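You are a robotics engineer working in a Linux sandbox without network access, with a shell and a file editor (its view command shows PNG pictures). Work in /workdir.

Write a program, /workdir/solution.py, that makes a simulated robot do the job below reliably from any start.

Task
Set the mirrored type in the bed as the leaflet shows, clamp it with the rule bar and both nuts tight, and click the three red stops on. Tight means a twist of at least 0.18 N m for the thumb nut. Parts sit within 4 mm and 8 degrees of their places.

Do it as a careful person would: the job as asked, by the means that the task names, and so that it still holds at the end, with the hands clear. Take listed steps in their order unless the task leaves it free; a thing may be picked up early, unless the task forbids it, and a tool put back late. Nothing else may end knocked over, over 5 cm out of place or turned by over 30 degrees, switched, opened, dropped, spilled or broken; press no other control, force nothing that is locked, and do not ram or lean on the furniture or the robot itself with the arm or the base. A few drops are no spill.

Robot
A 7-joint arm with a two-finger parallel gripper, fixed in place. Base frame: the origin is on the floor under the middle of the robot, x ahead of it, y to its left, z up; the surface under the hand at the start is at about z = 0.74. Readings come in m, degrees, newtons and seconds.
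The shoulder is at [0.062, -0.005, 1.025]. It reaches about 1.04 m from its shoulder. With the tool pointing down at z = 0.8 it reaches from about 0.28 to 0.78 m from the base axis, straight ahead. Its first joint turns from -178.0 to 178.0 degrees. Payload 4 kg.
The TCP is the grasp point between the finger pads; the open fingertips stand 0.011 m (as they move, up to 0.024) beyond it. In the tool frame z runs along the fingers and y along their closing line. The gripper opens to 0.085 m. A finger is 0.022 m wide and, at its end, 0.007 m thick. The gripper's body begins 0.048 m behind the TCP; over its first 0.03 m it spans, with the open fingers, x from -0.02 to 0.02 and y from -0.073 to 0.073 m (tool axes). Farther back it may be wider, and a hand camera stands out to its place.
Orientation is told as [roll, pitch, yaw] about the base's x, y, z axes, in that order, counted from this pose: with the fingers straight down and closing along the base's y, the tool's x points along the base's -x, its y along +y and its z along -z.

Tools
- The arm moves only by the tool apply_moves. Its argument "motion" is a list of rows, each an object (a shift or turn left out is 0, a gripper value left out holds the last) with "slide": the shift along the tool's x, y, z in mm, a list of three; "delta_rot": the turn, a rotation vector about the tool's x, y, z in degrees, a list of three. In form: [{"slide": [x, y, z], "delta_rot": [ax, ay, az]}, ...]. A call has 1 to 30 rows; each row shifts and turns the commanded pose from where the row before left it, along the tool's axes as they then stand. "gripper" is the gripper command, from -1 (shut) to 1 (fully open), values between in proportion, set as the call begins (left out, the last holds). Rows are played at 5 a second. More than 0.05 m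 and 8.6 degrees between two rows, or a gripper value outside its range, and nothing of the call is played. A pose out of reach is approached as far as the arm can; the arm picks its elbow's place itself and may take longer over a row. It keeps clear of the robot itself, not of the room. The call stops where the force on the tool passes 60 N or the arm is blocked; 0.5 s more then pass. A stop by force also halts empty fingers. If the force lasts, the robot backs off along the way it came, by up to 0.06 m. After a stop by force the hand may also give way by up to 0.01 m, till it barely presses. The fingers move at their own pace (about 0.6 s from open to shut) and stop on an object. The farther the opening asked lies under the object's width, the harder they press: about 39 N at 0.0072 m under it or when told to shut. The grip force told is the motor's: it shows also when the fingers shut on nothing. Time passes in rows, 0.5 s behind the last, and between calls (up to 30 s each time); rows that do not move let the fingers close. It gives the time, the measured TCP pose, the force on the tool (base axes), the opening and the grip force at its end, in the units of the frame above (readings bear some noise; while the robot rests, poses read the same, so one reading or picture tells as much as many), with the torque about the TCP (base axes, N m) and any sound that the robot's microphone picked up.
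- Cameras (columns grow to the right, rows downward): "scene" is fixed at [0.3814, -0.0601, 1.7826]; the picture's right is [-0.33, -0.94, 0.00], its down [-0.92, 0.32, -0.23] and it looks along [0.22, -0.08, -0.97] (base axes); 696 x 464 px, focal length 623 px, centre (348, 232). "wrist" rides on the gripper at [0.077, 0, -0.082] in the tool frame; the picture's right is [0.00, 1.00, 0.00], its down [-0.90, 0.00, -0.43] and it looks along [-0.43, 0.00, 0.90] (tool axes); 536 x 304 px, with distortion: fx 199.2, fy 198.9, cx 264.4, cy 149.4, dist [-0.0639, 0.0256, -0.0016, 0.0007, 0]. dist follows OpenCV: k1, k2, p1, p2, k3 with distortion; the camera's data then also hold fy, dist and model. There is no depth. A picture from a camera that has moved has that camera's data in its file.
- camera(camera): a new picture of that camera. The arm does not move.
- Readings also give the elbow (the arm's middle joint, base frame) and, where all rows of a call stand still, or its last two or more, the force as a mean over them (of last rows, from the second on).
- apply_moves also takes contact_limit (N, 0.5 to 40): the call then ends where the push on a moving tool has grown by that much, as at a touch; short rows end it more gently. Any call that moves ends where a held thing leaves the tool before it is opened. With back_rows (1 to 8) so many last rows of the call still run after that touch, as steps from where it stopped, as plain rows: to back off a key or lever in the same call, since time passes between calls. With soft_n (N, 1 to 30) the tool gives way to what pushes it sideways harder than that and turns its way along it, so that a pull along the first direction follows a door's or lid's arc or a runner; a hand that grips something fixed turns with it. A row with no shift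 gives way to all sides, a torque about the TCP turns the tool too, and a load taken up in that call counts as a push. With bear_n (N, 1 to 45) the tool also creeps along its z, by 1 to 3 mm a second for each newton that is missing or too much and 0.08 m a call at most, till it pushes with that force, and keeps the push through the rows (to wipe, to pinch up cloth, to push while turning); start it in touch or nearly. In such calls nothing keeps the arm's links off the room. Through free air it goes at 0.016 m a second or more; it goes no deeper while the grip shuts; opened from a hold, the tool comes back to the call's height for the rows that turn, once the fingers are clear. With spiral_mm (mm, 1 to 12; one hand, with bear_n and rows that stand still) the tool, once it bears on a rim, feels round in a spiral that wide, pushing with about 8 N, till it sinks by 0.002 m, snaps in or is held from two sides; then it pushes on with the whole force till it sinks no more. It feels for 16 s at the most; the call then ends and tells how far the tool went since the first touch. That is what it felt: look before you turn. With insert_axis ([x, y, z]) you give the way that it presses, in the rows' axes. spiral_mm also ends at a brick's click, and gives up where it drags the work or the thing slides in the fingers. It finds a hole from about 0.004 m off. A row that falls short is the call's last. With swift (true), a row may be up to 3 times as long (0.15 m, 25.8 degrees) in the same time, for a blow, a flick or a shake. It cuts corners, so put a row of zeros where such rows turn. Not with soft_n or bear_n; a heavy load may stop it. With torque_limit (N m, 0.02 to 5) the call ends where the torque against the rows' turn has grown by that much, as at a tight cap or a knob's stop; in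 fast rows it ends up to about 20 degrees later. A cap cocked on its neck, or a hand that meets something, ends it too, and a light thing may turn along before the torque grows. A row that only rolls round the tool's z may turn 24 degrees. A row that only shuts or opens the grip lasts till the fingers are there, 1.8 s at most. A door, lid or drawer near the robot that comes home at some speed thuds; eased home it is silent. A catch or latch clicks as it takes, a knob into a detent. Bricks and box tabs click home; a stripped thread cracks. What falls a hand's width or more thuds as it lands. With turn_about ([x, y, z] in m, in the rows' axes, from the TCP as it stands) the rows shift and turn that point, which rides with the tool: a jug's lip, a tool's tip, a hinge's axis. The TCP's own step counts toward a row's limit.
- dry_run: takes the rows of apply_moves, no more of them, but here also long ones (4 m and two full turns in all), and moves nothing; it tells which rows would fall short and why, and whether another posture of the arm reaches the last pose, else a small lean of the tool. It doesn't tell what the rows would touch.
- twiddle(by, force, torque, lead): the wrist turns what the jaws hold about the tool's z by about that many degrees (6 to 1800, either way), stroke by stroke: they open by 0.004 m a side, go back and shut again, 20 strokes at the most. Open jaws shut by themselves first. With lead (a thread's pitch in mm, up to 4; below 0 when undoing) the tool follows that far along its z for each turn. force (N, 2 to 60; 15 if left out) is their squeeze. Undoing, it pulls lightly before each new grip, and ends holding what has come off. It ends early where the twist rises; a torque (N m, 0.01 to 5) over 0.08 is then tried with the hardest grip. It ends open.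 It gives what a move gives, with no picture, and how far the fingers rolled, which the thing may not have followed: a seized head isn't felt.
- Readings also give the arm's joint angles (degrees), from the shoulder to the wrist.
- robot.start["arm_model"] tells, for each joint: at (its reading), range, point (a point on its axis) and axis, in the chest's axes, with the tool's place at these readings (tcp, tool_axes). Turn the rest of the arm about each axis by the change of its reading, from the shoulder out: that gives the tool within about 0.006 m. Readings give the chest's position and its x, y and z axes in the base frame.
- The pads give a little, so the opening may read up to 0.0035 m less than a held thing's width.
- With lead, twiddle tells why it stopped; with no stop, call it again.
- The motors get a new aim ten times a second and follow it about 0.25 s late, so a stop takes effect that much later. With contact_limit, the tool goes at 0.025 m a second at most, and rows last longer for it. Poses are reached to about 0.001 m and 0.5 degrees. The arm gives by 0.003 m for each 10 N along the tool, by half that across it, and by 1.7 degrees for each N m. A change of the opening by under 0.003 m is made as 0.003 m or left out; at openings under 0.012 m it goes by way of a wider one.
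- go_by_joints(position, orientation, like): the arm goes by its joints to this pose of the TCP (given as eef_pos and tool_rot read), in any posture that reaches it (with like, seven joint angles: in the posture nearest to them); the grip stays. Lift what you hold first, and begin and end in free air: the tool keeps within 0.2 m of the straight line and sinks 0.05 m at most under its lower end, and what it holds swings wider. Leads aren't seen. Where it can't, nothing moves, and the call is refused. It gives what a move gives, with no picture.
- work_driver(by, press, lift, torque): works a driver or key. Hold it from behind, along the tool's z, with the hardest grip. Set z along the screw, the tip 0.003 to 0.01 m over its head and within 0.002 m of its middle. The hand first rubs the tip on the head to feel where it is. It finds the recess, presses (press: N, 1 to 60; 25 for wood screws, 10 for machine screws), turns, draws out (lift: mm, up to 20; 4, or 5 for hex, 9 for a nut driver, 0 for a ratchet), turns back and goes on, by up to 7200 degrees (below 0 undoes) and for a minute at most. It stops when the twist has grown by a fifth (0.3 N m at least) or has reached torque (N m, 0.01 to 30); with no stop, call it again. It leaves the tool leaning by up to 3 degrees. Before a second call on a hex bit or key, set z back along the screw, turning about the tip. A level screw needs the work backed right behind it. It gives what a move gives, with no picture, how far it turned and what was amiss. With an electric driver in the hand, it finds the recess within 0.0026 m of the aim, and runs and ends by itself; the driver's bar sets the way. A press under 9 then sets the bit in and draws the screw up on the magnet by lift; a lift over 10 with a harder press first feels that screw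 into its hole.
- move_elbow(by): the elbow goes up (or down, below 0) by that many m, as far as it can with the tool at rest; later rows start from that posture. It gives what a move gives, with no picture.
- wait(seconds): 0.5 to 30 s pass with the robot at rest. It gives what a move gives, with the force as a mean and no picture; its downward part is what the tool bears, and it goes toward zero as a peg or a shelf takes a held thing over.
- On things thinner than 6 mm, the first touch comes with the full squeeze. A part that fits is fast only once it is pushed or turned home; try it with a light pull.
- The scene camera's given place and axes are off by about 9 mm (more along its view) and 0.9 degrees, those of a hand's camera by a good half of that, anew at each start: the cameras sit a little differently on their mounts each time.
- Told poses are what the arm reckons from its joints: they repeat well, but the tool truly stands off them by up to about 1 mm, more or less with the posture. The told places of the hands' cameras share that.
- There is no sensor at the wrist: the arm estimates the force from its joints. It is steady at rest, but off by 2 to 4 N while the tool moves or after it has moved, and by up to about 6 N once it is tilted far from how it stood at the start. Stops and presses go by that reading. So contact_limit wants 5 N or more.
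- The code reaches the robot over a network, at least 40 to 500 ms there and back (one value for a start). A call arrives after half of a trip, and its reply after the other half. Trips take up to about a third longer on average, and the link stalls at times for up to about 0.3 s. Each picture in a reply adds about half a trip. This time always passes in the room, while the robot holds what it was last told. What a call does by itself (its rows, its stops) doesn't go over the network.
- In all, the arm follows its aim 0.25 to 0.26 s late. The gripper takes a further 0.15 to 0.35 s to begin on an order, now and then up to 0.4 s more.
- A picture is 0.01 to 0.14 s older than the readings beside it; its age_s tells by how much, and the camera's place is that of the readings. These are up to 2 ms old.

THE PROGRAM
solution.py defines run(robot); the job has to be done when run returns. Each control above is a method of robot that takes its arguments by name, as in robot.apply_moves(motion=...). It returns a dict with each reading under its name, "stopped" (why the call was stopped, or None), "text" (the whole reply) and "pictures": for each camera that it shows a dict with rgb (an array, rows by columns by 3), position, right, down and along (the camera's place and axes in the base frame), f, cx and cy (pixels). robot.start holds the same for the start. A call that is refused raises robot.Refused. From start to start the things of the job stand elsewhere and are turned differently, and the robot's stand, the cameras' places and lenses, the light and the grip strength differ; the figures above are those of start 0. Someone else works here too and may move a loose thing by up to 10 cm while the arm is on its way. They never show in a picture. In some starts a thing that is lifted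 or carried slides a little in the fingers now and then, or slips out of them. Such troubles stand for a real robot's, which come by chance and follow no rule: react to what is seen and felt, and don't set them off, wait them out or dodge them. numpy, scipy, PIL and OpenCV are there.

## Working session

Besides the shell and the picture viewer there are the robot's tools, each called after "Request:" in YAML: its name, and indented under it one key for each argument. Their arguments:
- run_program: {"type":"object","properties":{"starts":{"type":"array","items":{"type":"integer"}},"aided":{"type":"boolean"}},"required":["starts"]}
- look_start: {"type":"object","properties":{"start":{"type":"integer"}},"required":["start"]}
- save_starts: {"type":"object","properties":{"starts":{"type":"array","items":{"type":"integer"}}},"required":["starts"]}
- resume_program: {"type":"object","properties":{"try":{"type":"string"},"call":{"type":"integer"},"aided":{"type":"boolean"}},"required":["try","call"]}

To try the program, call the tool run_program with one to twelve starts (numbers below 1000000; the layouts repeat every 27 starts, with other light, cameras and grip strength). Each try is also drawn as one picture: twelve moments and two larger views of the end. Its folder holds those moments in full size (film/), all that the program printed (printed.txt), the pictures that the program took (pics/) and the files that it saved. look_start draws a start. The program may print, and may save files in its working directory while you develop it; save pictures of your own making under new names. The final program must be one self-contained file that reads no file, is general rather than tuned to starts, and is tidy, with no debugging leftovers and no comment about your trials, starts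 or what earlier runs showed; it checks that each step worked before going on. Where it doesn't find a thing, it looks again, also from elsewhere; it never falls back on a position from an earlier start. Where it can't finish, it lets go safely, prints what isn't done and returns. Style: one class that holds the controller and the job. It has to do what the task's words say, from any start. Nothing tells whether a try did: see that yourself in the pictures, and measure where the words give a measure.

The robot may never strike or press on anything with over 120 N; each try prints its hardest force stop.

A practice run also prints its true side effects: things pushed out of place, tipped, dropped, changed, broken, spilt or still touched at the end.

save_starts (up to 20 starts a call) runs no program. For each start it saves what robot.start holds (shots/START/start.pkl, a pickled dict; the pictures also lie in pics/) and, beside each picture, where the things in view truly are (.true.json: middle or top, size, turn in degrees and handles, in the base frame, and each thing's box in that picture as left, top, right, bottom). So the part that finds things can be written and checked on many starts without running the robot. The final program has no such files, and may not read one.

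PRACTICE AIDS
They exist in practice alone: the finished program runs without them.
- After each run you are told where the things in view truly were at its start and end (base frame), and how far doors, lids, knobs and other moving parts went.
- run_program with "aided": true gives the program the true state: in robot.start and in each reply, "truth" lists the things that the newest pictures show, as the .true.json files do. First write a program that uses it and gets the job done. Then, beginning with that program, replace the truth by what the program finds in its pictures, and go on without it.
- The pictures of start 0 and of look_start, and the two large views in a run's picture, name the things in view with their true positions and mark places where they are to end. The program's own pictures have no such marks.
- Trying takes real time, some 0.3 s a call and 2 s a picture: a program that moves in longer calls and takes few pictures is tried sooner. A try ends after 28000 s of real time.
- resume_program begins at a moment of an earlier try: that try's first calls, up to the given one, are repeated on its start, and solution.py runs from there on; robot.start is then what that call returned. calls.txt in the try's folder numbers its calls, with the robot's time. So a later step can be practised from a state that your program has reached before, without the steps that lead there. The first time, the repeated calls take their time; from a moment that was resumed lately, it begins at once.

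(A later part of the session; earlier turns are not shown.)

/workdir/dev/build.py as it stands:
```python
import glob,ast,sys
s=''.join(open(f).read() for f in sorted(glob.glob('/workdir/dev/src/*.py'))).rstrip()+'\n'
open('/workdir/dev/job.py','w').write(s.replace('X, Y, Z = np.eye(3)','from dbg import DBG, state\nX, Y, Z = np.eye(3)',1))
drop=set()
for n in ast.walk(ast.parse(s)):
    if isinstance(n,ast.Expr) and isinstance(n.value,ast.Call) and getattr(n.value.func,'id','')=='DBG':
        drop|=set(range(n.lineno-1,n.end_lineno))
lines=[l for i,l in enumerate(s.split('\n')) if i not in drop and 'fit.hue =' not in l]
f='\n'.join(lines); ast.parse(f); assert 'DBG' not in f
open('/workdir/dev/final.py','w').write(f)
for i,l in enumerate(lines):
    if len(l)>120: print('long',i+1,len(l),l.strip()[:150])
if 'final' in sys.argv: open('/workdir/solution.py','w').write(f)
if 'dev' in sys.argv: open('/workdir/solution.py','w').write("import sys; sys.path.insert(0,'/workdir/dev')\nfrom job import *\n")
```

Request:
run_program:
  starts: [189,190,191,192,193,194,195,196,197,198,199,200]

```text
start 189: the program ran to its end; ended at 1480 s after 748 calls; force stops 0; side effects: none; picture: runs/025_start189/film.png
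truly, at the start (base frame, m): type bed middle [0.553, -0.075, 0.764], turned -90.0 degrees; letter n block middle [0.658, 0.128, 0.761], turned -95.0 degrees; letter i block middle [0.513, 0.2, 0.761], turned -90.0 degrees; letter g block middle [0.673, -0.429, 0.752], turned 68.0 degrees; letter h block middle [0.548, 0.259, 0.757], turned -144.0 degrees; letter t block middle [0.565, 0.13, 0.761], turned -166.0 degrees; star block middle [0.796, 0.093, 0.752], turned 166.0 degrees; letter o block middle [0.447, 0.149, 0.758], turned 55.0 degrees; letter w block middle [0.714, 0.27, 0.752], turned -69.0 degrees; letter l block middle [0.736, 0.191, 0.758], turned 87.0 degrees; moon block middle [0.612, 0.22, 0.761], turned 80.0 degrees; brass rule bar middle [0.7, -0.051, 0.766], turned 88.0 degrees; thumb nut middle [0.51, -0.415, 0.745], turned 35.0 degrees; thumb nut middle [0.629, -0.424, 0.745], turned -3.0 degrees; lay stop middle [0.634, -0.294, 0.756], turned 135.0 degrees; lay stop middle [0.489, -0.278, 0.756], turned 88.0 degrees
truly, at the end (base frame, m): type bed middle [0.554, -0.076, 0.764], turned -90.0 degrees; letter n block middle [0.59, -0.119, 0.768], turned 90.0 degrees; letter i block middle [0.59, -0.099, 0.768], turned -90.0 degrees; letter g block middle [0.59, -0.081, 0.768], turned -90.0 degrees; letter h block middle [0.59, -0.056, 0.769], turned 90.0 degrees; letter t block middle [0.59, -0.033, 0.769], turned -90.0 degrees; star block middle [0.518, -0.123, 0.768], turned -90.0 degrees; letter o block middle [0.519, -0.102, 0.768], turned 90.0 degrees; letter w block middle [0.519, -0.071, 0.768], turned -90.0 degrees; letter l block middle [0.518, -0.045, 0.769], turned -90.0 degrees; moon block middle [0.518, -0.028, 0.769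], turned -91.0 degrees; brass rule bar middle [0.555, -0.075, 0.771], turned -90.0 degrees; thumb nut middle [0.554, -0.168, 0.773], turned 81.0 degrees; thumb nut middle [0.554, 0.016, 0.773], turned 157.0 degrees; lay stop middle [0.482, -0.111, 0.772], turned -74.0 degrees; lay stop middle [0.482, -0.039, 0.772], turned -4.0 degrees
The type is set and clamped, and the stops are on.

start 190: the program ran to its end; ended at 1542 s after 745 calls; force stops 0; side effects: none; picture: runs/025_start190/film.png
truly, at the start (base frame, m): type bed middle [0.553, 0.125, 0.764], turned -90.0 degrees; letter n block middle [0.594, 0.38, 0.761], turned 141.0 degrees; letter i block middle [0.646, 0.289, 0.761], turned 95.0 degrees; letter g block middle [0.689, -0.149, 0.761], turned -136.0 degrees; letter h block middle [0.487, 0.294, 0.761], turned -90.0 degrees; letter t block middle [0.594, 0.464, 0.756], turned -9.0 degrees; star block middle [0.734, 0.322, 0.759], turned -93.0 degrees; letter o block middle [0.598, 0.285, 0.761], turned 2.0 degrees; letter w block middle [0.703, 0.378, 0.761], turned -136.0 degrees; letter l block middle [0.53, 0.469, 0.752], turned 155.0 degrees; moon block middle [0.477, 0.344, 0.761], turned 7.0 degrees; brass rule bar middle [0.739, 0.109, 0.758], turned -94.0 degrees; thumb nut middle [0.555, -0.105, 0.754], turned -82.0 degrees; thumb nut middle [0.464, -0.048, 0.754], turned 163.0 degrees; lay stop middle [0.501, -0.071, 0.756], turned -151.0 degrees; lay stop middle [0.55, -0.028, 0.756], turned 57.0 degrees
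truly, at the end (base frame, m): type bed middle [0.554, 0.125, 0.764], turned -90.0 degrees; letter n block middle [0.59, 0.082, 0.768], turned -90.0 degrees; letter i block middle [0.59, 0.101, 0.768], turned -90.0 degrees; letter g block middle [0.59, 0.12, 0.768], turned -90.0 degrees; letter h block middle [0.59, 0.144, 0.768], turned -90.0 degrees; letter t block middle [0.59, 0.168, 0.769], turned -90.0 degrees; star block middle [0.518, 0.077, 0.768], turned -90.0 degrees; letter o block middle [0.518, 0.098, 0.768], turned 90.0 degrees; letter w block middle [0.519, 0.129, 0.768], turned -90.0 degrees; letter l block middle [0.519, 0.156, 0.769], turned -90.0 degrees; moon block middle [0.518, 0.173, 0.769], turned -90.0 degrees; brass rule bar middle [0.555, 0.125, 0.771], turned -90.0 degrees; thumb nut middle [0.554, 0.217, 0.773], turned 34.0 degrees; thumb nut middle [0.554, 0.033, 0.773], turned 154.0 degrees; lay stop middle [0.482, 0.089, 0.772], turned 13.0 degrees; lay stop middle [0.482, 0.161, 0.772], turned -21.0 degrees
The type is set and clamped, and the stops are on.

start 191: the program ran to its end; ended at 1313 s after 774 calls; force stops 0; side effects: none; picture: runs/025_start191/film.png
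truly, at the start (base frame, m): type bed middle [0.603, 0.125, 0.764], turned -90.0 degrees; letter n block middle [0.646, 0.345, 0.761], turned -90.0 degrees; letter i block middle [0.573, 0.305, 0.761], turned -2.0 degrees; letter g block middle [0.735, -0.211, 0.757], turned -37.0 degrees; letter h block middle [0.707, 0.345, 0.761], turned 18.0 degrees; letter t block middle [0.646, 0.29, 0.761], turned 90.0 degrees; star block middle [0.765, -0.031, 0.761], turned 63.0 degrees; letter o block middle [0.551, 0.463, 0.757], turned -44.0 degrees; letter w block middle [0.764, 0.418, 0.761], turned -78.0 degrees; letter l block middle [0.653, 0.426, 0.761], turned -117.0 degrees; moon block middle [0.519, 0.293, 0.761], turned 76.0 degrees; brass rule bar middle [0.805, 0.207, 0.749], turned -92.0 degrees; thumb nut middle [0.595, -0.066, 0.754], turned 140.0 degrees; thumb nut middle [0.691, -0.109, 0.754], turned -179.0 degrees; lay stop middle [0.522, -0.11, 0.756], turned 103.0 degrees; lay stop middle [0.658, -0.19, 0.756], turned 102.0 degrees
truly, at the end (base frame, m): type bed middle [0.603, 0.122, 0.764], turned -90.0 degrees; letter n block middle [0.64, 0.079, 0.769], turned 90.0 degrees; letter i block middle [0.639, 0.099, 0.769], turned -90.0 degrees; letter g block middle [0.639, 0.117, 0.769], turned -90.0 degrees; letter h block middle [0.639, 0.142, 0.769], turned -90.0 degrees; letter t block middle [0.639, 0.165, 0.769], turned -90.0 degrees; star block middle [0.567, 0.074, 0.769], turned -90.0 degrees; letter o block middle [0.567, 0.096, 0.769], turned 90.0 degrees; letter w block middle [0.567, 0.126, 0.769], turned -89.0 degrees; letter l block middle [0.567, 0.153, 0.769], turned -89.0 degrees; moon block middle [0.567, 0.17, 0.769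], turned -89.0 degrees; brass rule bar middle [0.598, 0.324, 0.758], turned 140.0 degrees; thumb nut middle [0.595, -0.067, 0.754], turned 140.0 degrees; thumb nut middle [0.691, -0.11, 0.754], turned -179.0 degrees; lay stop middle [0.522, -0.111, 0.756], turned 104.0 degrees; lay stop middle [0.659, -0.19, 0.756], turned 105.0 degrees
Stopped: the rule bar would not go into its place.
Not done: rule bar not in place, first nut not in place, second nut not in place, first stop not in place, second stop not in place, third stop not in place, first nut not fast, second nut not fast, first stop not fast, second stop not fast, third stop not fast

start 192: the program ran to its end; ended at 1849 s after 816 calls; force stops 0; side effects: none; picture: runs/025_start192/film.png
truly, at the start (base frame, m): type bed middle [0.484, 0.119, 0.764], turned 8.0 degrees; letter n block middle [0.58, 0.286, 0.761], turned -142.0 degrees; letter i block middle [0.701, 0.374, 0.761], turned 2.0 degrees; letter g block middle [0.497, -0.078, 0.761], turned -180.0 degrees; letter h block middle [0.735, 0.478, 0.752], turned 178.0 degrees; letter t block middle [0.663, 0.384, 0.761], turned 160.0 degrees; star block middle [0.762, 0.213, 0.752], turned -125.0 degrees; letter o block middle [0.468, 0.298, 0.761], turned 110.0 degrees; letter w block middle [0.622, 0.467, 0.756], turned 58.0 degrees; letter l block middle [0.654, 0.322, 0.761], turned -159.0 degrees; moon block middle [0.493, 0.438, 0.761], turned -49.0 degrees; brass rule bar middle [0.732, 0.062, 0.762], turned -99.0 degrees; thumb nut middle [0.518, -0.127, 0.754], turned -102.0 degrees; thumb nut middle [0.65, -0.148, 0.754], turned -19.0 degrees; lay stop middle [0.632, 0.215, 0.756], turned -132.0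 degrees; lay stop middle [0.651, -0.022, 0.756], turned 147.0 degrees
truly, at the end (base frame, m): type bed middle [0.485, 0.12, 0.764], turned 8.0 degrees; letter n block middle [0.523, 0.161, 0.768], turned -172.0 degrees; letter i block middle [0.503, 0.158, 0.768], turned 8.0 degrees; letter g block middle [0.485, 0.156, 0.768], turned 8.0 degrees; letter h block middle [0.461, 0.153, 0.769], turned 8.0 degrees; letter t block middle [0.437, 0.149, 0.769], turned 8.0 degrees; star block middle [0.537, 0.091, 0.768], turned 8.0 degrees; letter o block middle [0.516, 0.088, 0.768], turned -172.0 degrees; letter w block middle [0.486, 0.084, 0.768], turned 8.0 degrees; letter l block middle [0.459, 0.08, 0.769], turned 8.0 degrees; moon block middle [0.443, 0.078, 0.769], turned 8.0 degrees; brass rule bar middle [0.485, 0.12, 0.771], turned 8.0 degrees; thumb nut middle [0.576, 0.132, 0.773], turned 148.0 degrees; thumb nut middle [0.394, 0.107, 0.773], turned 147.0 degrees; lay stop middle [0.53, 0.053, 0.772], turned 31.0 degrees; lay stop middle [0.459, 0.044, 0.772], turned 119.0 degrees
The type is set and clamped, and the stops are on.

start 193: the program ran to its end; ended at 1477 s after 688 calls; force stops 0; side effects: none; picture: runs/025_start193/film.png
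truly, at the start (base frame, m): type bed middle [0.562, 0.039, 0.764], turned 100.0 degrees; letter n block middle [0.57, 0.371, 0.752], turned -76.0 degrees; letter i block middle [0.648, 0.314, 0.761], turned -106.0 degrees; letter g block middle [0.686, -0.252, 0.761], turned -91.0 degrees; letter h block middle [0.634, 0.223, 0.761], turned -89.0 degrees; letter t block middle [0.582, 0.295, 0.761], turned -91.0 degrees; star block middle [0.759, -0.004, 0.752], turned 177.0 degrees; letter o block middle [0.447, 0.23, 0.758], turned -128.0 degrees; letter w block middle [0.739, 0.343, 0.757], turned -162.0 degrees; letter l block middle [0.655, 0.369, 0.752], turned -142.0 degrees; moon block middle [0.642, 0.27, 0.761], turned -45.0 degrees; brass rule bar middle [0.701, 0.025, 0.766], turned -90.0 degrees; thumb nut middle [0.492, -0.285, 0.754], turned -106.0 degrees; thumb nut middle [0.466, -0.192, 0.754], turned 135.0 degrees; lay stop middle [0.534, -0.307, 0.747], turned -93.0 degrees; lay stop middle [0.607, -0.165, 0.756], turned -40.0 degrees
truly, at the end (base frame, m): type bed middle [0.563, 0.039, 0.764], turned 99.0 degrees; letter n block middle [0.52, 0.076, 0.768], turned -81.0 degrees; letter i block middle [0.523, 0.057, 0.768], turned -81.0 degrees; letter g block middle [0.526, 0.039, 0.768], turned 99.0 degrees; letter h block middle [0.53, 0.014, 0.768], turned 100.0 degrees; letter t block middle [0.534, -0.009, 0.769], turned 100.0 degrees; star block middle [0.59, 0.093, 0.768], turned 99.0 degrees; letter o block middle [0.593, 0.072, 0.768], turned 99.0 degrees; letter w block middle [0.598, 0.041, 0.768], turned 99.0 degrees; letter l block middle [0.603, 0.015, 0.769], turned 99.0 degrees; moon block middle [0.606, -0.001,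 0.769], turned 100.0 degrees; brass rule bar middle [0.562, 0.039, 0.771], turned -81.0 degrees; thumb nut middle [0.578, -0.051, 0.773], turned -156.0 degrees; thumb nut middle [0.547, 0.13, 0.773], turned 109.0 degrees; lay stop middle [0.628, 0.087, 0.772], turned -180.0 degrees; lay stop middle [0.64, 0.016, 0.772], turned -174.0 degrees
The type is set and clamped, and the stops are on.

start 194: the program ran to its end; ended at 1747 s after 673 calls; force stops 0; side effects: none; picture: runs/025_start194/film.png
truly, at the start (base frame, m): type bed middle [0.581, 0.186, 0.764], turned 161.0 degrees; letter n block middle [0.567, 0.522, 0.752], turned -119.0 degrees; letter i block middle [0.67, 0.519, 0.752], turned -62.0 degrees; letter g block middle [0.647, 0.023, 0.761], turned -70.0 degrees; letter h block middle [0.699, 0.344, 0.761], turned 30.0 degrees; letter t block middle [0.631, 0.38, 0.761], turned 145.0 degrees; star block middle [0.791, 0.334, 0.757], turned -72.0 degrees; letter o block middle [0.498, 0.341, 0.758], turned 126.0 degrees; letter w block middle [0.693, 0.42, 0.761], turned 168.0 degrees; letter l block middle [0.564, 0.454, 0.761], turned -3.0 degrees; moon block middle [0.509, 0.396, 0.761], turned -125.0 degrees; brass rule bar middle [0.751, 0.175, 0.766], turned -90.0 degrees; thumb nut middle [0.516, 0.014, 0.754], turned -5.0 degrees; thumb nut middle [0.598, -0.118, 0.754], turned 86.0 degrees; lay stop middle [0.703, -0.054, 0.756], turned 140.0 degrees; lay stop middle [0.488, -0.088, 0.747], turned -175.0 degrees
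truly, at the end (base frame, m): type bed middle [0.581, 0.186, 0.764], turned 161.0 degrees; letter n block middle [0.528, 0.166, 0.768], turned 161.0 degrees; letter i block middle [0.546, 0.16, 0.768], turned 161.0 degrees; letter g block middle [0.564, 0.154, 0.768], turned 161.0 degrees; letter h block middle [0.587, 0.146, 0.768], turned 162.0 degrees; letter t block middle [0.61, 0.138, 0.769], turned 161.0 degrees; star block middle [0.547, 0.236, 0.768], turned 161.0 degrees; letter o block middle [0.567, 0.229, 0.768], turned -19.0 degrees; letter w block middle [0.596, 0.219, 0.768], turned 161.0 degrees; letter l block middle [0.621, 0.21, 0.769], turned 161.0 degrees; moon block middle [0.637, 0.205, 0.769], turned 161.0 degrees; brass rule bar middle [0.58, 0.186, 0.771], turned -19.0 degrees; thumb nut middle [0.494, 0.216, 0.773], turned 76.0 degrees; thumb nut middle [0.668, 0.156, 0.773], turned -58.0 degrees; lay stop middle [0.703, -0.053, 0.756], turned 92.0 degrees; lay stop middle [0.636, 0.109, 0.772], turned -120.0 degrees
Stopped: the second stop could not be taken.
Not done: second stop not in place, third stop not in place, second stop not fast, third stop not fast

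start 195: the program ran to its end; ended at 1680 s after 845 calls; force stops 0; side effects: none; picture: runs/025_start195/film.png
truly, at the start (base frame, m): type bed middle [0.461, 0.027, 0.764], turned -114.0 degrees; letter n block middle [0.699, 0.374, 0.752], turned 97.0 degrees; letter i block middle [0.463, 0.28, 0.761], turned 2.0 degrees; letter g block middle [0.477, -0.197, 0.761], turned -90.0 degrees; letter h block middle [0.647, 0.254, 0.761], turned 1.0 degrees; letter t block middle [0.572, 0.283, 0.761], turned 142.0 degrees; star block middle [0.725, 0.234, 0.761], turned -117.0 degrees; letter o block middle [0.524, 0.37, 0.752], turned 176.0 degrees; letter w block middle [0.588, 0.216, 0.761], turned 40.0 degrees; letter l block middle [0.591, 0.368, 0.749], turned 55.0 degrees; moon block middle [0.524, 0.222, 0.761], turned 119.0 degrees; brass rule bar middle [0.768, 0.052, 0.749], turned -100.0 degrees; thumb nut middle [0.606, -0.302, 0.751], turned -46.0 degrees; thumb nut middle [0.597, -0.22, 0.754], turned -128.0 degrees; lay stop middle [0.46, -0.15, 0.756], turned 108.0 degrees; lay stop middle [0.659, -0.168, 0.756], turned -172.0 degrees
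truly, at the end (base frame, m): type bed middle [0.461, 0.027, 0.764], turned -115.0 degrees; letter n block middle [0.476, -0.027, 0.769], turned -115.0 degrees; letter i block middle [0.484, -0.01, 0.769], turned 66.0 degrees; letter g block middle [0.491, 0.007, 0.769], turned -115.0 degrees; letter h block middle [0.501, 0.03, 0.769], turned 65.0 degrees; letter t block middle [0.511, 0.051, 0.769], turned -115.0 degrees; star block middle [0.408, -0.002, 0.769], turned -115.0 degrees; letter o block middle [0.417, 0.018, 0.769], turned -115.0 degrees; letter w block middle [0.429, 0.045, 0.769], turned -115.0 degrees; letter l block middle [0.44, 0.07, 0.769], turned -115.0 degrees; moon block middle [0.447, 0.085, 0.769], turned -115.0 degrees; brass rule bar middle [0.461, 0.027, 0.772], turned -114.0 degrees; thumb nut middle [0.547, 0.236, 0.761], turned -150.0 degrees; thumb nut middle [0.597, -0.22, 0.754], turned -128.0 degrees; lay stop middle [0.445, -0.14, 0.747], turned 174.0 degrees; lay stop middle [0.658, -0.168, 0.756], turned 179.0 degrees
Stopped: the first nut could not be taken.
Not done: first nut not in place, second nut not in place, first stop not in place, second stop not in place, third stop not in place, first nut not fast, second nut not fast, first stop not fast, second stop not fast, third stop not fast

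start 196: the program ran to its end; ended at 1567 s after 713 calls; force stops 0; side effects: none; picture: runs/025_start196/film.png
truly, at the start (base frame, m): type bed middle [0.56, 0.031, 0.764], turned 168.0 degrees; letter n block middle [0.708, 0.242, 0.761], turned -65.0 degrees; letter i block middle [0.59, 0.341, 0.761], turned 44.0 degrees; letter g block middle [0.673, -0.25, 0.761], turned -167.0 degrees; letter h block middle [0.544, 0.285, 0.761], turned -98.0 degrees; letter t block middle [0.699, 0.182, 0.761], turned 101.0 degrees; star block middle [0.822, -0.05, 0.752], turned -76.0 degrees; letter o block middle [0.637, 0.193, 0.761], turned 19.0 degrees; letter w block middle [0.755, 0.321, 0.761], turned 56.0 degrees; letter l block middle [0.542, 0.181, 0.761], turned -178.0 degrees; moon block middle [0.548, 0.353, 0.758], turned 0.0 degrees; brass rule bar middle [0.751, 0.025, 0.766], turned -90.0 degrees; thumb nut middle [0.565, -0.131, 0.754], turned 7.0 degrees; thumb nut middle [0.609, -0.118, 0.754], turned -47.0 degrees; lay stop middle [0.497, -0.237, 0.747], turned 162.0 degrees; lay stop middle [0.592, -0.195, 0.756], turned 147.0 degrees
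truly, at the end (base frame, m): type bed middle [0.56, 0.031, 0.764], turned 167.0 degrees; letter n block middle [0.51, 0.006, 0.768], turned -13.0 degrees; letter i block middle [0.529, 0.001, 0.768], turned -13.0 degrees; letter g block middle [0.547, -0.002, 0.768], turned 167.0 degrees; letter h block middle [0.571, -0.008, 0.769], turned 167.0 degrees; letter t block middle [0.594, -0.013, 0.769], turned 167.0 degrees; star block middle [0.521, 0.076, 0.768], turned 167.0 degrees; letter o block middle [0.542, 0.072, 0.768], turned -13.0 degrees; letter w block middle [0.571, 0.065, 0.769], turned 167.0 degrees; letter l block middle [0.597, 0.059, 0.769], turned 167.0 degrees; moon block middle [0.613, 0.056, 0.769], turned 167.0 degrees; brass rule bar middle [0.56, 0.031, 0.771], turned -13.0 degrees; thumb nut middle [0.47, 0.051, 0.773], turned -160.0 degrees; thumb nut middle [0.65, 0.011, 0.773], turned -87.0 degrees; lay stop middle [0.54, 0.109, 0.772], turned -91.0 degrees; lay stop middle [0.611, 0.094, 0.772], turned -77.0 degrees
The type is set and clamped, and the stops are on.

start 197: the program ran to its end; ended at 1551 s after 685 calls; force stops 0; side effects: none; picture: runs/025_start197/film.png
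truly, at the start (base frame, m): type bed middle [0.553, 0.025, 0.764], turned -90.0 degrees; letter n block middle [0.741, 0.347, 0.756], turned -162.0 degrees; letter i block middle [0.543, 0.257, 0.761], turned -46.0 degrees; letter g block middle [0.445, -0.217, 0.757], turned 110.0 degrees; letter h block middle [0.692, 0.274, 0.761], turned -27.0 degrees; letter t block middle [0.511, 0.196, 0.761], turned -52.0 degrees; star block middle [0.767, 0.108, 0.752], turned 11.0 degrees; letter o block middle [0.523, 0.359, 0.757], turned -35.0 degrees; letter w block middle [0.662, 0.188, 0.761], turned 36.0 degrees; letter l block middle [0.461, 0.261, 0.761], turned 166.0 degrees; moon block middle [0.658, 0.364, 0.756], turned 33.0 degrees; brass rule bar middle [0.729, -0.056, 0.763], turned -60.0 degrees; thumb nut middle [0.658, -0.133, 0.754], turned 66.0 degrees; thumb nut middle [0.667, -0.203, 0.754], turned -176.0 degrees; lay stop middle [0.494, -0.191, 0.756], turned -150.0 degrees; lay stop middle [0.599, -0.171, 0.756], turned -132.0 degrees
truly, at the end (base frame, m): type bed middle [0.554, 0.025, 0.764], turned -90.0 degrees; letter n block middle [0.589, -0.019, 0.768], turned -90.0 degrees; letter i block middle [0.589, 0.001, 0.768], turned 90.0 degrees; letter g block middle [0.59, 0.019, 0.768], turned -90.0 degrees; letter h block middle [0.59, 0.044, 0.769], turned -90.0 degrees; letter t block middle [0.59, 0.067, 0.769], turned -90.0 degrees; star block middle [0.518, -0.023, 0.768], turned -90.0 degrees; letter o block middle [0.518, -0.002, 0.768], turned 90.0 degrees; letter w block middle [0.518, 0.029, 0.768], turned -90.0 degrees; letter l block middle [0.518, 0.055, 0.769], turned -90.0 degrees; moon block middle [0.518, 0.072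, 0.769], turned -90.0 degrees; brass rule bar middle [0.554, 0.025, 0.771], turned 90.0 degrees; thumb nut middle [0.554, 0.117, 0.773], turned 157.0 degrees; thumb nut middle [0.553, -0.067, 0.773], turned -41.0 degrees; lay stop middle [0.481, -0.011, 0.772], turned -25.0 degrees; lay stop middle [0.482, 0.061, 0.772], turned -24.0 degrees
The type is set and clamped, and the stops are on.

start 198: the program ran to its end; ended at 1583 s after 736 calls; force stops 0; side effects: none; picture: runs/025_start198/film.png
truly, at the start (base frame, m): type bed middle [0.508, 0.159, 0.764], turned -172.0 degrees; letter n block middle [0.595, 0.52, 0.752], turned -180.0 degrees; letter i block middle [0.513, 0.45, 0.761], turned -90.0 degrees; letter g block middle [0.647, -0.06, 0.761], turned 148.0 degrees; letter h block middle [0.647, 0.396, 0.761], turned -150.0 degrees; letter t block middle [0.596, 0.34, 0.761], turned 90.0 degrees; star block middle [0.679, 0.055, 0.761], turned -132.0 degrees; letter o block middle [0.45, 0.343, 0.758], turned 149.0 degrees; letter w block middle [0.671, 0.512, 0.757], turned -168.0 degrees; letter l block middle [0.578, 0.434, 0.761], turned 106.0 degrees; moon block middle [0.43, 0.425, 0.747], turned 166.0 degrees; brass rule bar middle [0.741, -0.002, 0.754], turned 88.0 degrees; thumb nut middle [0.565, -0.052, 0.754], turned 145.0 degrees; thumb nut middle [0.47, -0.085, 0.754], turned -26.0 degrees; lay stop middle [0.472, 0.013, 0.756], turned -168.0 degrees; lay stop middle [0.552, 0.002, 0.756], turned 142.0 degrees
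truly, at the end (base frame, m): type bed middle [0.508, 0.16, 0.764], turned -173.0 degrees; letter n block middle [0.47, 0.118, 0.768], turned 7.0 degrees; letter i block middle [0.489, 0.121, 0.768], turned -173.0 degrees; letter g block middle [0.508, 0.124, 0.768], turned -173.0 degrees; letter h block middle [0.532, 0.127, 0.768], turned -173.0 degrees; letter t block middle [0.555, 0.13, 0.769], turned -173.0 degrees; star block middle [0.456, 0.189, 0.768], turned -173.0 degrees; letter o block middle [0.477, 0.192, 0.768], turned 7.0 degrees; letter w block middle [0.507, 0.196, 0.768], turned -173.0 degrees; letter l block middle [0.534, 0.2, 0.769], turned -173.0 degrees; moon block middle [0.551, 0.202, 0.769], turned -173.0 degrees; brass rule bar middle [0.508, 0.159, 0.771], turned -173.0 degrees; thumb nut middle [0.599, 0.172, 0.773], turned 79.0 degrees; thumb nut middle [0.417, 0.148, 0.773], turned 13.0 degrees; lay stop middle [0.534, 0.236, 0.772], turned -113.0 degrees; lay stop middle [0.463, 0.227, 0.772], turned -91.0 degrees
The type is set and clamped, and the stops are on.

start 199: the program ran to its end; ended at 1514 s after 761 calls; force stops 0; side effects: none; picture: runs/025_start199/film.png
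truly, at the start (base frame, m): type bed middle [0.534, -0.048, 0.764], turned 1.0 degrees; letter n block middle [0.655, 0.231, 0.761], turned 13.0 degrees; letter i block middle [0.603, 0.315, 0.752], turned -104.0 degrees; letter g block middle [0.585, -0.323, 0.761], turned -35.0 degrees; letter h block middle [0.478, 0.185, 0.752], turned 167.0 degrees; letter t block middle [0.515, 0.097, 0.761], turned 141.0 degrees; star block middle [0.759, 0.152, 0.761], turned -156.0 degrees; letter o block middle [0.663, 0.312, 0.752], turned -99.0 degrees; letter w block middle [0.785, 0.233, 0.759], turned -93.0 degrees; letter l block middle [0.699, 0.252, 0.761], turned 8.0 degrees; moon block middle [0.537, 0.324, 0.747], turned -41.0 degrees; brass rule bar middle [0.775, 0.005, 0.764], turned -111.0 degrees; thumb nut middle [0.677, -0.32, 0.754], turned 58.0 degrees; thumb nut middle [0.634, -0.169, 0.754], turned -92.0 degrees; lay stop middle [0.497, -0.203, 0.747], turned -162.0 degrees; lay stop middle [0.624, -0.211, 0.756], turned -51.0 degrees
truly, at the end (base frame, m): type bed middle [0.534, -0.048, 0.764], turned 1.0 degrees; letter n block middle [0.577, -0.011, 0.768], turned 1.0 degrees; letter i block middle [0.557, -0.011, 0.768], turned 1.0 degrees; letter g block middle [0.539, -0.012, 0.768], turned 1.0 degrees; letter h block middle [0.514, -0.012, 0.768], turned 1.0 degrees; letter t block middle [0.491, -0.013, 0.769], turned 1.0 degrees; star block middle [0.583, -0.082, 0.768], turned 1.0 degrees; letter o block middle [0.562, -0.083, 0.768], turned 1.0 degrees; letter w block middle [0.531, -0.084, 0.768], turned 1.0 degrees; letter l block middle [0.505, -0.084, 0.769], turned 1.0 degrees; moon block middle [0.488, -0.085, 0.769],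 turned 1.0 degrees; brass rule bar middle [0.535, -0.048, 0.771], turned 1.0 degrees; thumb nut middle [0.626, -0.046, 0.773], turned 6.0 degrees; thumb nut middle [0.442, -0.05, 0.773], turned -30.0 degrees; lay stop middle [0.572, -0.119, 0.772], turned 68.0 degrees; lay stop middle [0.455, 0.005, 0.772], turned -36.0 degrees
The type is set and clamped, and the stops are on.

start 200: the program ran to its end; ended at 1508 s after 742 calls; force stops 0; side effects: none; picture: runs/025_start200/film.png
truly, at the start (base frame, m): type bed middle [0.482, 0.078, 0.764], turned 25.0 degrees; letter n block middle [0.445, 0.239, 0.757], turned -75.0 degrees; letter i block middle [0.709, 0.358, 0.761], turned -119.0 degrees; letter g block middle [0.494, -0.094, 0.761], turned 95.0 degrees; letter h block middle [0.609, 0.239, 0.761], turned 108.0 degrees; letter t block middle [0.666, 0.421, 0.752], turned 177.0 degrees; star block middle [0.76, 0.226, 0.752], turned 175.0 degrees; letter o block middle [0.553, 0.348, 0.761], turned 92.0 degrees; letter w block middle [0.459, 0.298, 0.761], turned 63.0 degrees; letter l block middle [0.614, 0.383, 0.761], turned -121.0 degrees; moon block middle [0.532, 0.423, 0.752], turned -161.0 degrees; brass rule bar middle [0.701, 0.075, 0.766], turned -90.0 degrees; thumb nut middle [0.665, -0.073, 0.754], turned -179.0 degrees; thumb nut middle [0.546, -0.274, 0.745], turned 105.0 degrees; lay stop middle [0.472, -0.165, 0.756], turned 103.0 degrees; lay stop middle [0.651, 0.045, 0.756], turned 11.0 degrees
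truly, at the end (base frame, m): type bed middle [0.483, 0.078, 0.764], turned 25.0 degrees; letter n block middle [0.507, 0.129, 0.768], turned -155.0 degrees; letter i block middle [0.489, 0.121, 0.768], turned -155.0 degrees; letter g block middle [0.472, 0.113, 0.768], turned 25.0 degrees; letter h block middle [0.45, 0.102, 0.769], turned -155.0 degrees; letter t block middle [0.428, 0.092, 0.769], turned 25.0 degrees; star block middle [0.541, 0.065, 0.768], turned 25.0 degrees; letter o block middle [0.522, 0.056, 0.768], turned 25.0 degrees; letter w block middle [0.494, 0.044, 0.768], turned 25.0 degrees; letter l block middle [0.47, 0.033, 0.769], turned 25.0 degrees; moon block middle [0.454, 0.025, 0.769], turned 25.0 degrees; brass rule bar middle [0.483, 0.079, 0.771], turned 25.0 degrees; thumb nut middle [0.399, 0.039, 0.773], turned -118.0 degrees; thumb nut middle [0.566, 0.116, 0.773], turned -80.0 degrees; lay stop middle [0.48, -0.003, 0.772], turned 76.0 degrees; lay stop middle [0.545, 0.027, 0.772], turned 89.0 degrees
The type is set and clamped, and the stops are on.
```

View /workdir/runs/025_start191/film.png

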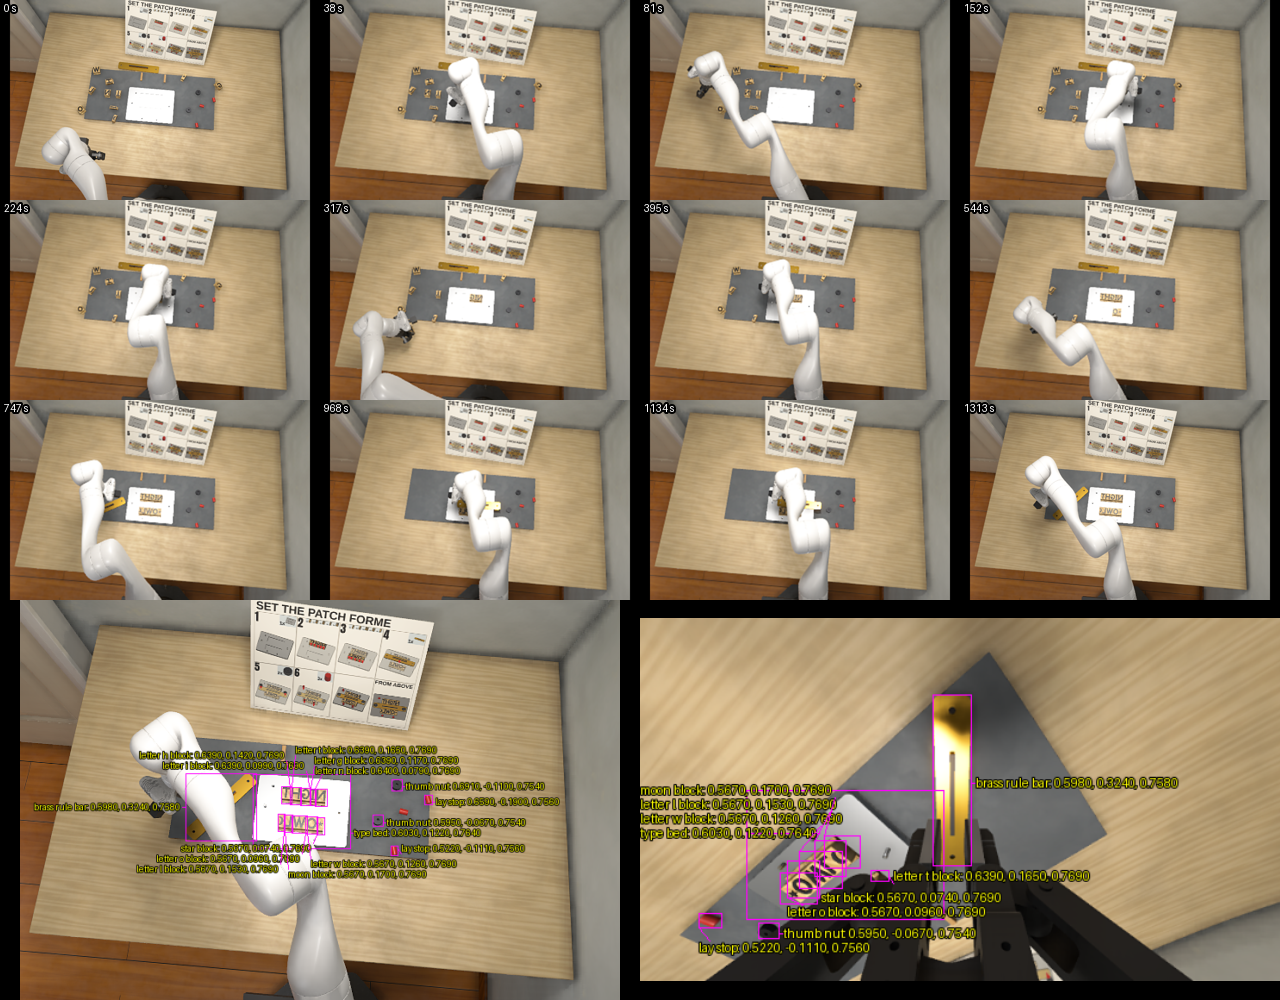

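```bash
cd /workdir/dev
python build.py dev; for s in 191 194 195; do ls ../runs/025_start$s/pics | grep -c png; done
```

```text
111
104
126
```

Request:
run_program:
  starts: [191,194,195]

```text
start 191: the program ran to its end; ended at 1580 s after 768 calls; force stops 0; side effects: none; picture: runs/026_start191/film.png
truly, at the start (base frame, m): type bed middle [0.603, 0.125, 0.764], turned -90.0 degrees; letter n block middle [0.646, 0.345, 0.761], turned -90.0 degrees; letter i block middle [0.573, 0.305, 0.761], turned -2.0 degrees; letter g block middle [0.735, -0.211, 0.757], turned -37.0 degrees; letter h block middle [0.707, 0.345, 0.761], turned 18.0 degrees; letter t block middle [0.646, 0.29, 0.761], turned 90.0 degrees; star block middle [0.765, -0.031, 0.761], turned 63.0 degrees; letter o block middle [0.551, 0.463, 0.757], turned -44.0 degrees; letter w block middle [0.764, 0.418, 0.761], turned -78.0 degrees; letter l block middle [0.653, 0.426, 0.761], turned -117.0 degrees; moon block middle [0.519, 0.293, 0.761], turned 76.0 degrees; brass rule bar middle [0.805, 0.207, 0.749], turned -92.0 degrees; thumb nut middle [0.595, -0.066, 0.754], turned 140.0 degrees; thumb nut middle [0.691, -0.109, 0.754], turned -179.0 degrees; lay stop middle [0.522, -0.11, 0.756], turned 103.0 degrees; lay stop middle [0.658, -0.19, 0.756], turned 102.0 degrees
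truly, at the end (base frame, m): type bed middle [0.604, 0.125, 0.764], turned -90.0 degrees; letter n block middle [0.64, 0.082, 0.768], turned -90.0 degrees; letter i block middle [0.64, 0.101, 0.768], turned 90.0 degrees; letter g block middle [0.64, 0.12, 0.768], turned -90.0 degrees; letter h block middle [0.64, 0.144, 0.769], turned -90.0 degrees; letter t block middle [0.64, 0.168, 0.769], turned -90.0 degrees; star block middle [0.568, 0.077, 0.768], turned -90.0 degrees; letter o block middle [0.568, 0.099, 0.768], turned 90.0 degrees; letter w block middle [0.568, 0.129, 0.769], turned -90.0 degrees; letter l block middle [0.568, 0.156, 0.769], turned -90.0 degrees; moon block middle [0.569, 0.172, 0.769], turned -90.0 degrees; brass rule bar middle [0.605, 0.125, 0.771], turned -90.0 degrees; thumb nut middle [0.604, 0.217, 0.773], turned -15.0 degrees; thumb nut middle [0.604, 0.033, 0.773], turned 96.0 degrees; lay stop middle [0.659, 0.203, 0.772], turned 157.0 degrees; lay stop middle [0.532, 0.089, 0.772], turned 114.0 degrees
The type is set and clamped, and the stops are on.

start 194: the program ran to its end; ended at 1612 s after 724 calls; force stops 0; side effects: none; picture: runs/026_start194/film.png
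truly, at the start (base frame, m): type bed middle [0.581, 0.186, 0.764], turned 161.0 degrees; letter n block middle [0.567, 0.522, 0.752], turned -119.0 degrees; letter i block middle [0.67, 0.519, 0.752], turned -62.0 degrees; letter g block middle [0.647, 0.023, 0.761], turned -70.0 degrees; letter h block middle [0.699, 0.344, 0.761], turned 30.0 degrees; letter t block middle [0.631, 0.38, 0.761], turned 145.0 degrees; star block middle [0.791, 0.334, 0.757], turned -72.0 degrees; letter o block middle [0.498, 0.341, 0.758], turned 126.0 degrees; letter w block middle [0.693, 0.42, 0.761], turned 168.0 degrees; letter l block middle [0.564, 0.454, 0.761], turned -3.0 degrees; moon block middle [0.509, 0.396, 0.761], turned -125.0 degrees; brass rule bar middle [0.751, 0.175, 0.766], turned -90.0 degrees; thumb nut middle [0.516, 0.014, 0.754], turned -5.0 degrees; thumb nut middle [0.598, -0.118, 0.754], turned 86.0 degrees; lay stop middle [0.703, -0.054, 0.756], turned 140.0 degrees; lay stop middle [0.488, -0.088, 0.747], turned -175.0 degrees
truly, at the end (base frame, m): type bed middle [0.582, 0.187, 0.764], turned 161.0 degrees; letter n block middle [0.529, 0.167, 0.768], turned 161.0 degrees; letter i block middle [0.547, 0.16, 0.768], turned 161.0 degrees; letter g block middle [0.565, 0.154, 0.768], turned 161.0 degrees; letter h block middle [0.588, 0.146, 0.769], turned 161.0 degrees; letter t block middle [0.61, 0.138, 0.769], turned 161.0 degrees; star block middle [0.548, 0.236, 0.768], turned 161.0 degrees; letter o block middle [0.568, 0.229, 0.768], turned -19.0 degrees; letter w block middle [0.597, 0.219, 0.768], turned 161.0 degrees; letter l block middle [0.622, 0.211, 0.769], turned 161.0 degrees; moon block middle [0.638, 0.205, 0.769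], turned 161.0 degrees; brass rule bar middle [0.581, 0.186, 0.771], turned -19.0 degrees; thumb nut middle [0.495, 0.217, 0.773], turned 72.0 degrees; thumb nut middle [0.668, 0.157, 0.773], turned -64.0 degrees; lay stop middle [0.639, 0.243, 0.772], turned -115.0 degrees; lay stop middle [0.637, 0.109, 0.772], turned -120.0 degrees
The type is set and clamped, and the stops are on.

start 195: the program ran to its end; ended at 2040 s after 860 calls; force stops 0; side effects: none; picture: runs/026_start195/film.png
truly, at the start (base frame, m): type bed middle [0.461, 0.027, 0.764], turned -114.0 degrees; letter n block middle [0.699, 0.374, 0.752], turned 97.0 degrees; letter i block middle [0.463, 0.28, 0.761], turned 2.0 degrees; letter g block middle [0.477, -0.197, 0.761], turned -90.0 degrees; letter h block middle [0.647, 0.254, 0.761], turned 1.0 degrees; letter t block middle [0.572, 0.283, 0.761], turned 142.0 degrees; star block middle [0.725, 0.234, 0.761], turned -117.0 degrees; letter o block middle [0.524, 0.37, 0.752], turned 176.0 degrees; letter w block middle [0.588, 0.216, 0.761], turned 40.0 degrees; letter l block middle [0.591, 0.368, 0.749], turned 55.0 degrees; moon block middle [0.524, 0.222, 0.761], turned 119.0 degrees; brass rule bar middle [0.768, 0.052, 0.749], turned -100.0 degrees; thumb nut middle [0.606, -0.302, 0.751], turned -46.0 degrees; thumb nut middle [0.597, -0.22, 0.754], turned -128.0 degrees; lay stop middle [0.46, -0.15, 0.756], turned 108.0 degrees; lay stop middle [0.659, -0.168, 0.756], turned -172.0 degrees
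truly, at the end (base frame, m): type bed middle [0.461, 0.027, 0.764], turned -114.0 degrees; letter n block middle [0.476, -0.028, 0.769], turned -114.0 degrees; letter i block middle [0.484, -0.01, 0.769], turned 66.0 degrees; letter g block middle [0.492, 0.007, 0.769], turned -114.0 degrees; letter h block middle [0.502, 0.029, 0.769], turned 66.0 degrees; letter t block middle [0.512, 0.051, 0.769], turned -114.0 degrees; star block middle [0.408, -0.002, 0.769], turned -115.0 degrees; letter o block middle [0.417, 0.017, 0.769], turned 65.0 degrees; letter w block middle [0.429, 0.045, 0.769], turned -115.0 degrees; letter l block middle [0.44, 0.069, 0.769], turned -115.0 degrees; moon block middle [0.447, 0.084, 0.769], turned -115.0 degrees; brass rule bar middle [0.461, 0.026, 0.773], turned 65.0 degrees; thumb nut middle [0.423, -0.057, 0.777], turned -106.0 degrees; thumb nut middle [0.499, 0.11, 0.772], turned -80.0 degrees; lay stop middle [0.444, -0.145, 0.747], turned 179.0 degrees; lay stop middle [0.657, -0.167, 0.756], turned 178.0 degrees
Stopped: the first nut was not found.
Not done: first nut not in place, first stop not in place, second stop not in place, third stop not in place, first nut not fast, first stop not fast, second stop not fast, third stop not fast
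```

```bash
cd /workdir/runs/026_start195; sed -n '/DONE moon/,$p' dbg.txt | grep -v '^peak\|^locate\|^closed\|^put\|^calib' | sed 's/np.float[0-9]*//g; s/array//; s/the twist at the wrist rose to the torque asked for/ROSE/' | cut -c1-140 | grep -v '^sits [A-Zsm]' | head -90; grep '^calib\|^locate\|^leaflet' dbg.txt | cut -c1-200
```

```text
DONE moon 649.1
bed [ 0.31 -0.19  0.09 -0.04 -0.06  0.02] 0.69 751
hover rule bar [-1.19 -0.69 -0.15 -0.78  0.03  0.26] 0 bar [767.5  52.8 748.8] y81 t0 p8.1 s0.82 m0.84 n183
held [-0.3  -0.02 -0.23 -0.06  0.1   0.29] bar [460.2  26.9 798.2] y-113 t0 p5.0 s0.67 m0.71 n118
bed [-0.22  0.03 -0.09  0.   -0.   -0.06] 0.73 124
lowered 0.3 [ 0.32  0.58 -0.3  -0.14  0.14 -0.03] [-0.1  2.1 -0.4]
held [ 0.16  0.08 -0.21 -0.06 -0.02  0.02] bar [461.5  27.1 771.7] y-114 t0 p5.3 s0.70 m0.77 n118
sits rule bar [ 0.01  0.87 -0.34  0.73  0.02  0.18] bar [461.3  26.7 771.4] y-114 t1 p7.2 s0.77 m0.79 n172
DONE rule bar 700.8
regrasp first nut ((2.1), 25, (16.0), ([ 487., -259.,  750.]), (0.0))
hover first nut [-0.1  -0.05 -0.14 -1.08 -1.62  0.06] 0 nut [ 606.6 -301.2  750.6] y92 t32 p4.0 s0.65 m0.69 n77
dropped first nut 0.0 stopped in row 3: the held thing left the tool; the commanded pose is now the measured one
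seek first nut [ 606.76 -301.24  740.54]
hover first nut [-0.02 -0.19  0.22 -0.56  2.45 -0.14] 0 nut [ 574.9 -317.9  745.3] y170 t1 p4.9 s0.75 m0.61 n79
held [-0.57  0.12  0.06  0.    0.65  0.  ] nut [424.6 -55.5 799.2] y-114 t1 p3.8 s0.66 m0.57 n62
bed [ 0.02 -0.6  -0.02 -0.   -0.   -0.03] 0.75 82
lowered -1.1 [-0.17  0.31  1.08  0.1  -0.41 -0.04] [2.8 2.1 1.8]
twiddle 480 0.3 [91.49  0.09 37.84] 480.0 None None
twiddle 720 0.3 [92.62 -1.49 34.34] 720.0 None None
twiddle 708.0 0.3 [92.24 -0.89 34.04] 708.0 None None
sits first nut [ 0.01 -0.65 -0.18  0.59 -0.18 -0.34] nut [422.5 -56.7 773.4] y-114 t1 p3.0 s0.57 m0.10 n63
DONE first nut 891.6
hover second nut [ 0.05 -0.46  0.07  0.18  0.39 -0.34] 0 nut [ 597.1 -219.4  754.6] y-17 t0 p5.1 s0.78 m0.65 n76
held [-0.12 -0.07 -0.13  0.01  0.15  0.  ] nut [498.1 111.8 797.7] y51 t0 p4.2 s0.71 m0.56 n60
bed [-0.05  0.77  0.05  0.    0.   -0.03] 0.81 78
lowered 1.2 [ 0.16  0.13 -1.24  0.22 -0.11 -0.25] [-0.9  1.9  4.6]
twiddle 480 0.3 [-91.47   0.65  38.46] 480.0 None None
twiddle 720 0.3 [-91.57   1.37  34.16] 720.0 None None
twiddle 708.0 0.3 [-91.82   0.93  33.56] 708.0 None None
DONE second nut 1075.1
bed [ 0.06 -0.53 -0.07  0.    0.    0.01] 0.61 106
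twiddle 480 0.2 [91.61 -0.81 32.79] 480.0 None None
twiddle 480 0.2 [90.93 -0.02 33.69] 480.0 None None
twiddle 480 0.2 [92.39 -0.36 32.79] 480.0 None None
bed [-0.1   1.09  0.04  0.   -0.   -0.  ] 0.64 203
twiddle 480 0.2 [-91.7    0.2   32.99] 480.0 None None
twiddle 480 0.2 [-92.18  -0.45  33.19] 112.0 ROSE None
bed [ 0.01 -1.04  0.01 -0.   -0.   -0.02] 0.6 106
twiddle 240 0.36 [91.86 -1.2  34.34] 240.0 None None
twiddle 240 0.23 [92.28 -0.91 32.54] 240.0 None None
bed [ 0.04  1.1   0.07  0.   -0.    0.06] 0.64 204
twiddle 240 0.36 [-92.32   0.51  33.91] 11.0 ROSE None
bed [ 0.08 -1.29 -0.07  0.    0.   -0.08] 0.61 107
twiddle 240 0.36 [92.2  -0.56 33.54] 240.0 None None
twiddle 240 0.23 [91.86 -1.26 33.74] 240.0 None None
twiddle 240 0.23 [91.98  0.43 33.64] 240.0 None None
bed [-0.24  1.39  0.01  0.   -0.    0.02] 0.63 203
twiddle 240 0.36 [-91.85   0.34  34.37] 11.0 ROSE None
bed [ 0.03 -1.44 -0.02 -0.    0.   -0.  ] 0.62 105
twiddle 480 0.2 [92.1  -0.34 33.74] 480.0 None None
twiddle 480 0.2 [91.87 -0.56 35.04] 480.0 None None
twiddle 480 0.2 [91.54 -0.81 34.95] 480.0 None None
bed [-0.18  1.17  0.05 -0.   -0.   -0.01] 0.63 205
twiddle 480 0.2 [-91.68   0.28  34.24] 22.0 ROSE None
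bed [ 0.39 -1.17  0.01 -0.    0.   -0.05] 0.61 106
twiddle 240 0.36 [90.96 -1.09 33.08] 240.0 None None
twiddle 240 0.23 [92.12 -0.24 33.88] 240.0 None None
bed [-0.17  1.18  0.01  0.   -0.    0.06] 0.63 203
twiddle 240 0.36 [-91.87  -0.24  33.62] 21.0 ROSE None
bed [ 0.04 -1.26 -0.02 -0.    0.   -0.09] 0.62 106
twiddle 240 0.36 [92.15 -0.39 33.79] 240.0 None None
twiddle 240 0.23 [92.19 -0.48 33.99] 240.0 None None
twiddle 240 0.23 [92.33 -1.29 33.79] 240.0 None None
bed [ 0.05  1.47  0.03  0.   -0.    0.04] 0.63 203
twiddle 240 0.36 [-91.73  -0.31  33.91] 22.0 ROSE None
DONE tight 1764.0
bed [ 0.1  -0.92 -0.14 -0.07 -0.01 -0.05] 0.69 505
sits rule bar [ 0.85  0.24  0.79  0.11 -1.58 -0.11] bar [460.4  26.4 772.4] y-114 t2 p13.3 s0.81 m0.82 n547
sits first nut [-0.02 -0.12  3.31  0.1  -1.55 -0.38] nut [422.9 -56.8 776.8] y-114 t2 p7.1 s0.79 m0.52 n153
sits first nut [-0.42 -0.76  3.36 -0.36 -1.77  0.29] nut [422.5 -56.2 776.9] y-114 t2 p8.2 s0.77 m0.51 n233
seek first nut [422.95 -57.   740.54]
regrasp first nut ((4.4), 25, (14.0), ([577., 221., 750.]), (0.0))
hover first nut [-0.03  1.61 -0.3  -0.74  0.57 -0.27] 0 nut [515.4  75.  784.1] y-25 t74 p-0.0 s0.22 m0.02 n81
seek first nut [514.46  73.62 740.54]
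regrasp first nut ((3.7), 25, (16.0), ([637., -49., 750.]), (0.0))
hover first nut [-0.24 -0.63 -0.06 -0.16 -0.16 -0.03] 0 nut [461.7 -49.1 782.7] y-25 t69 p-0.6 s0.16 m0.02 n80
seek first nut [462.   -48.59 740.54]
locate board [589.6  23.  750.8  -0.3  -0.3   0.2] 0.63 254
locate bed [457.6  24.  762.5  -0.4  -0.2  65.8] 0.65 584
calib 7 [ 460.88   27.65  761.54    0.05   -0.03 -113.95] [-6.68 -1.13  3.   -0.45  0.47  0.13] [(np.float64(0.6), np.float64(0.03)), (np.float64(0.71), np.float64(0.77))]
locate leaflet [827.  -76.4 744.8   1.5 -60.    1.8] 0.71 252
leaflet [827.3 -86.6 744.8   1.  -61.    1.6] 0.7 278 [592.36  25.86 749.53   0.     0.     0.15]
```

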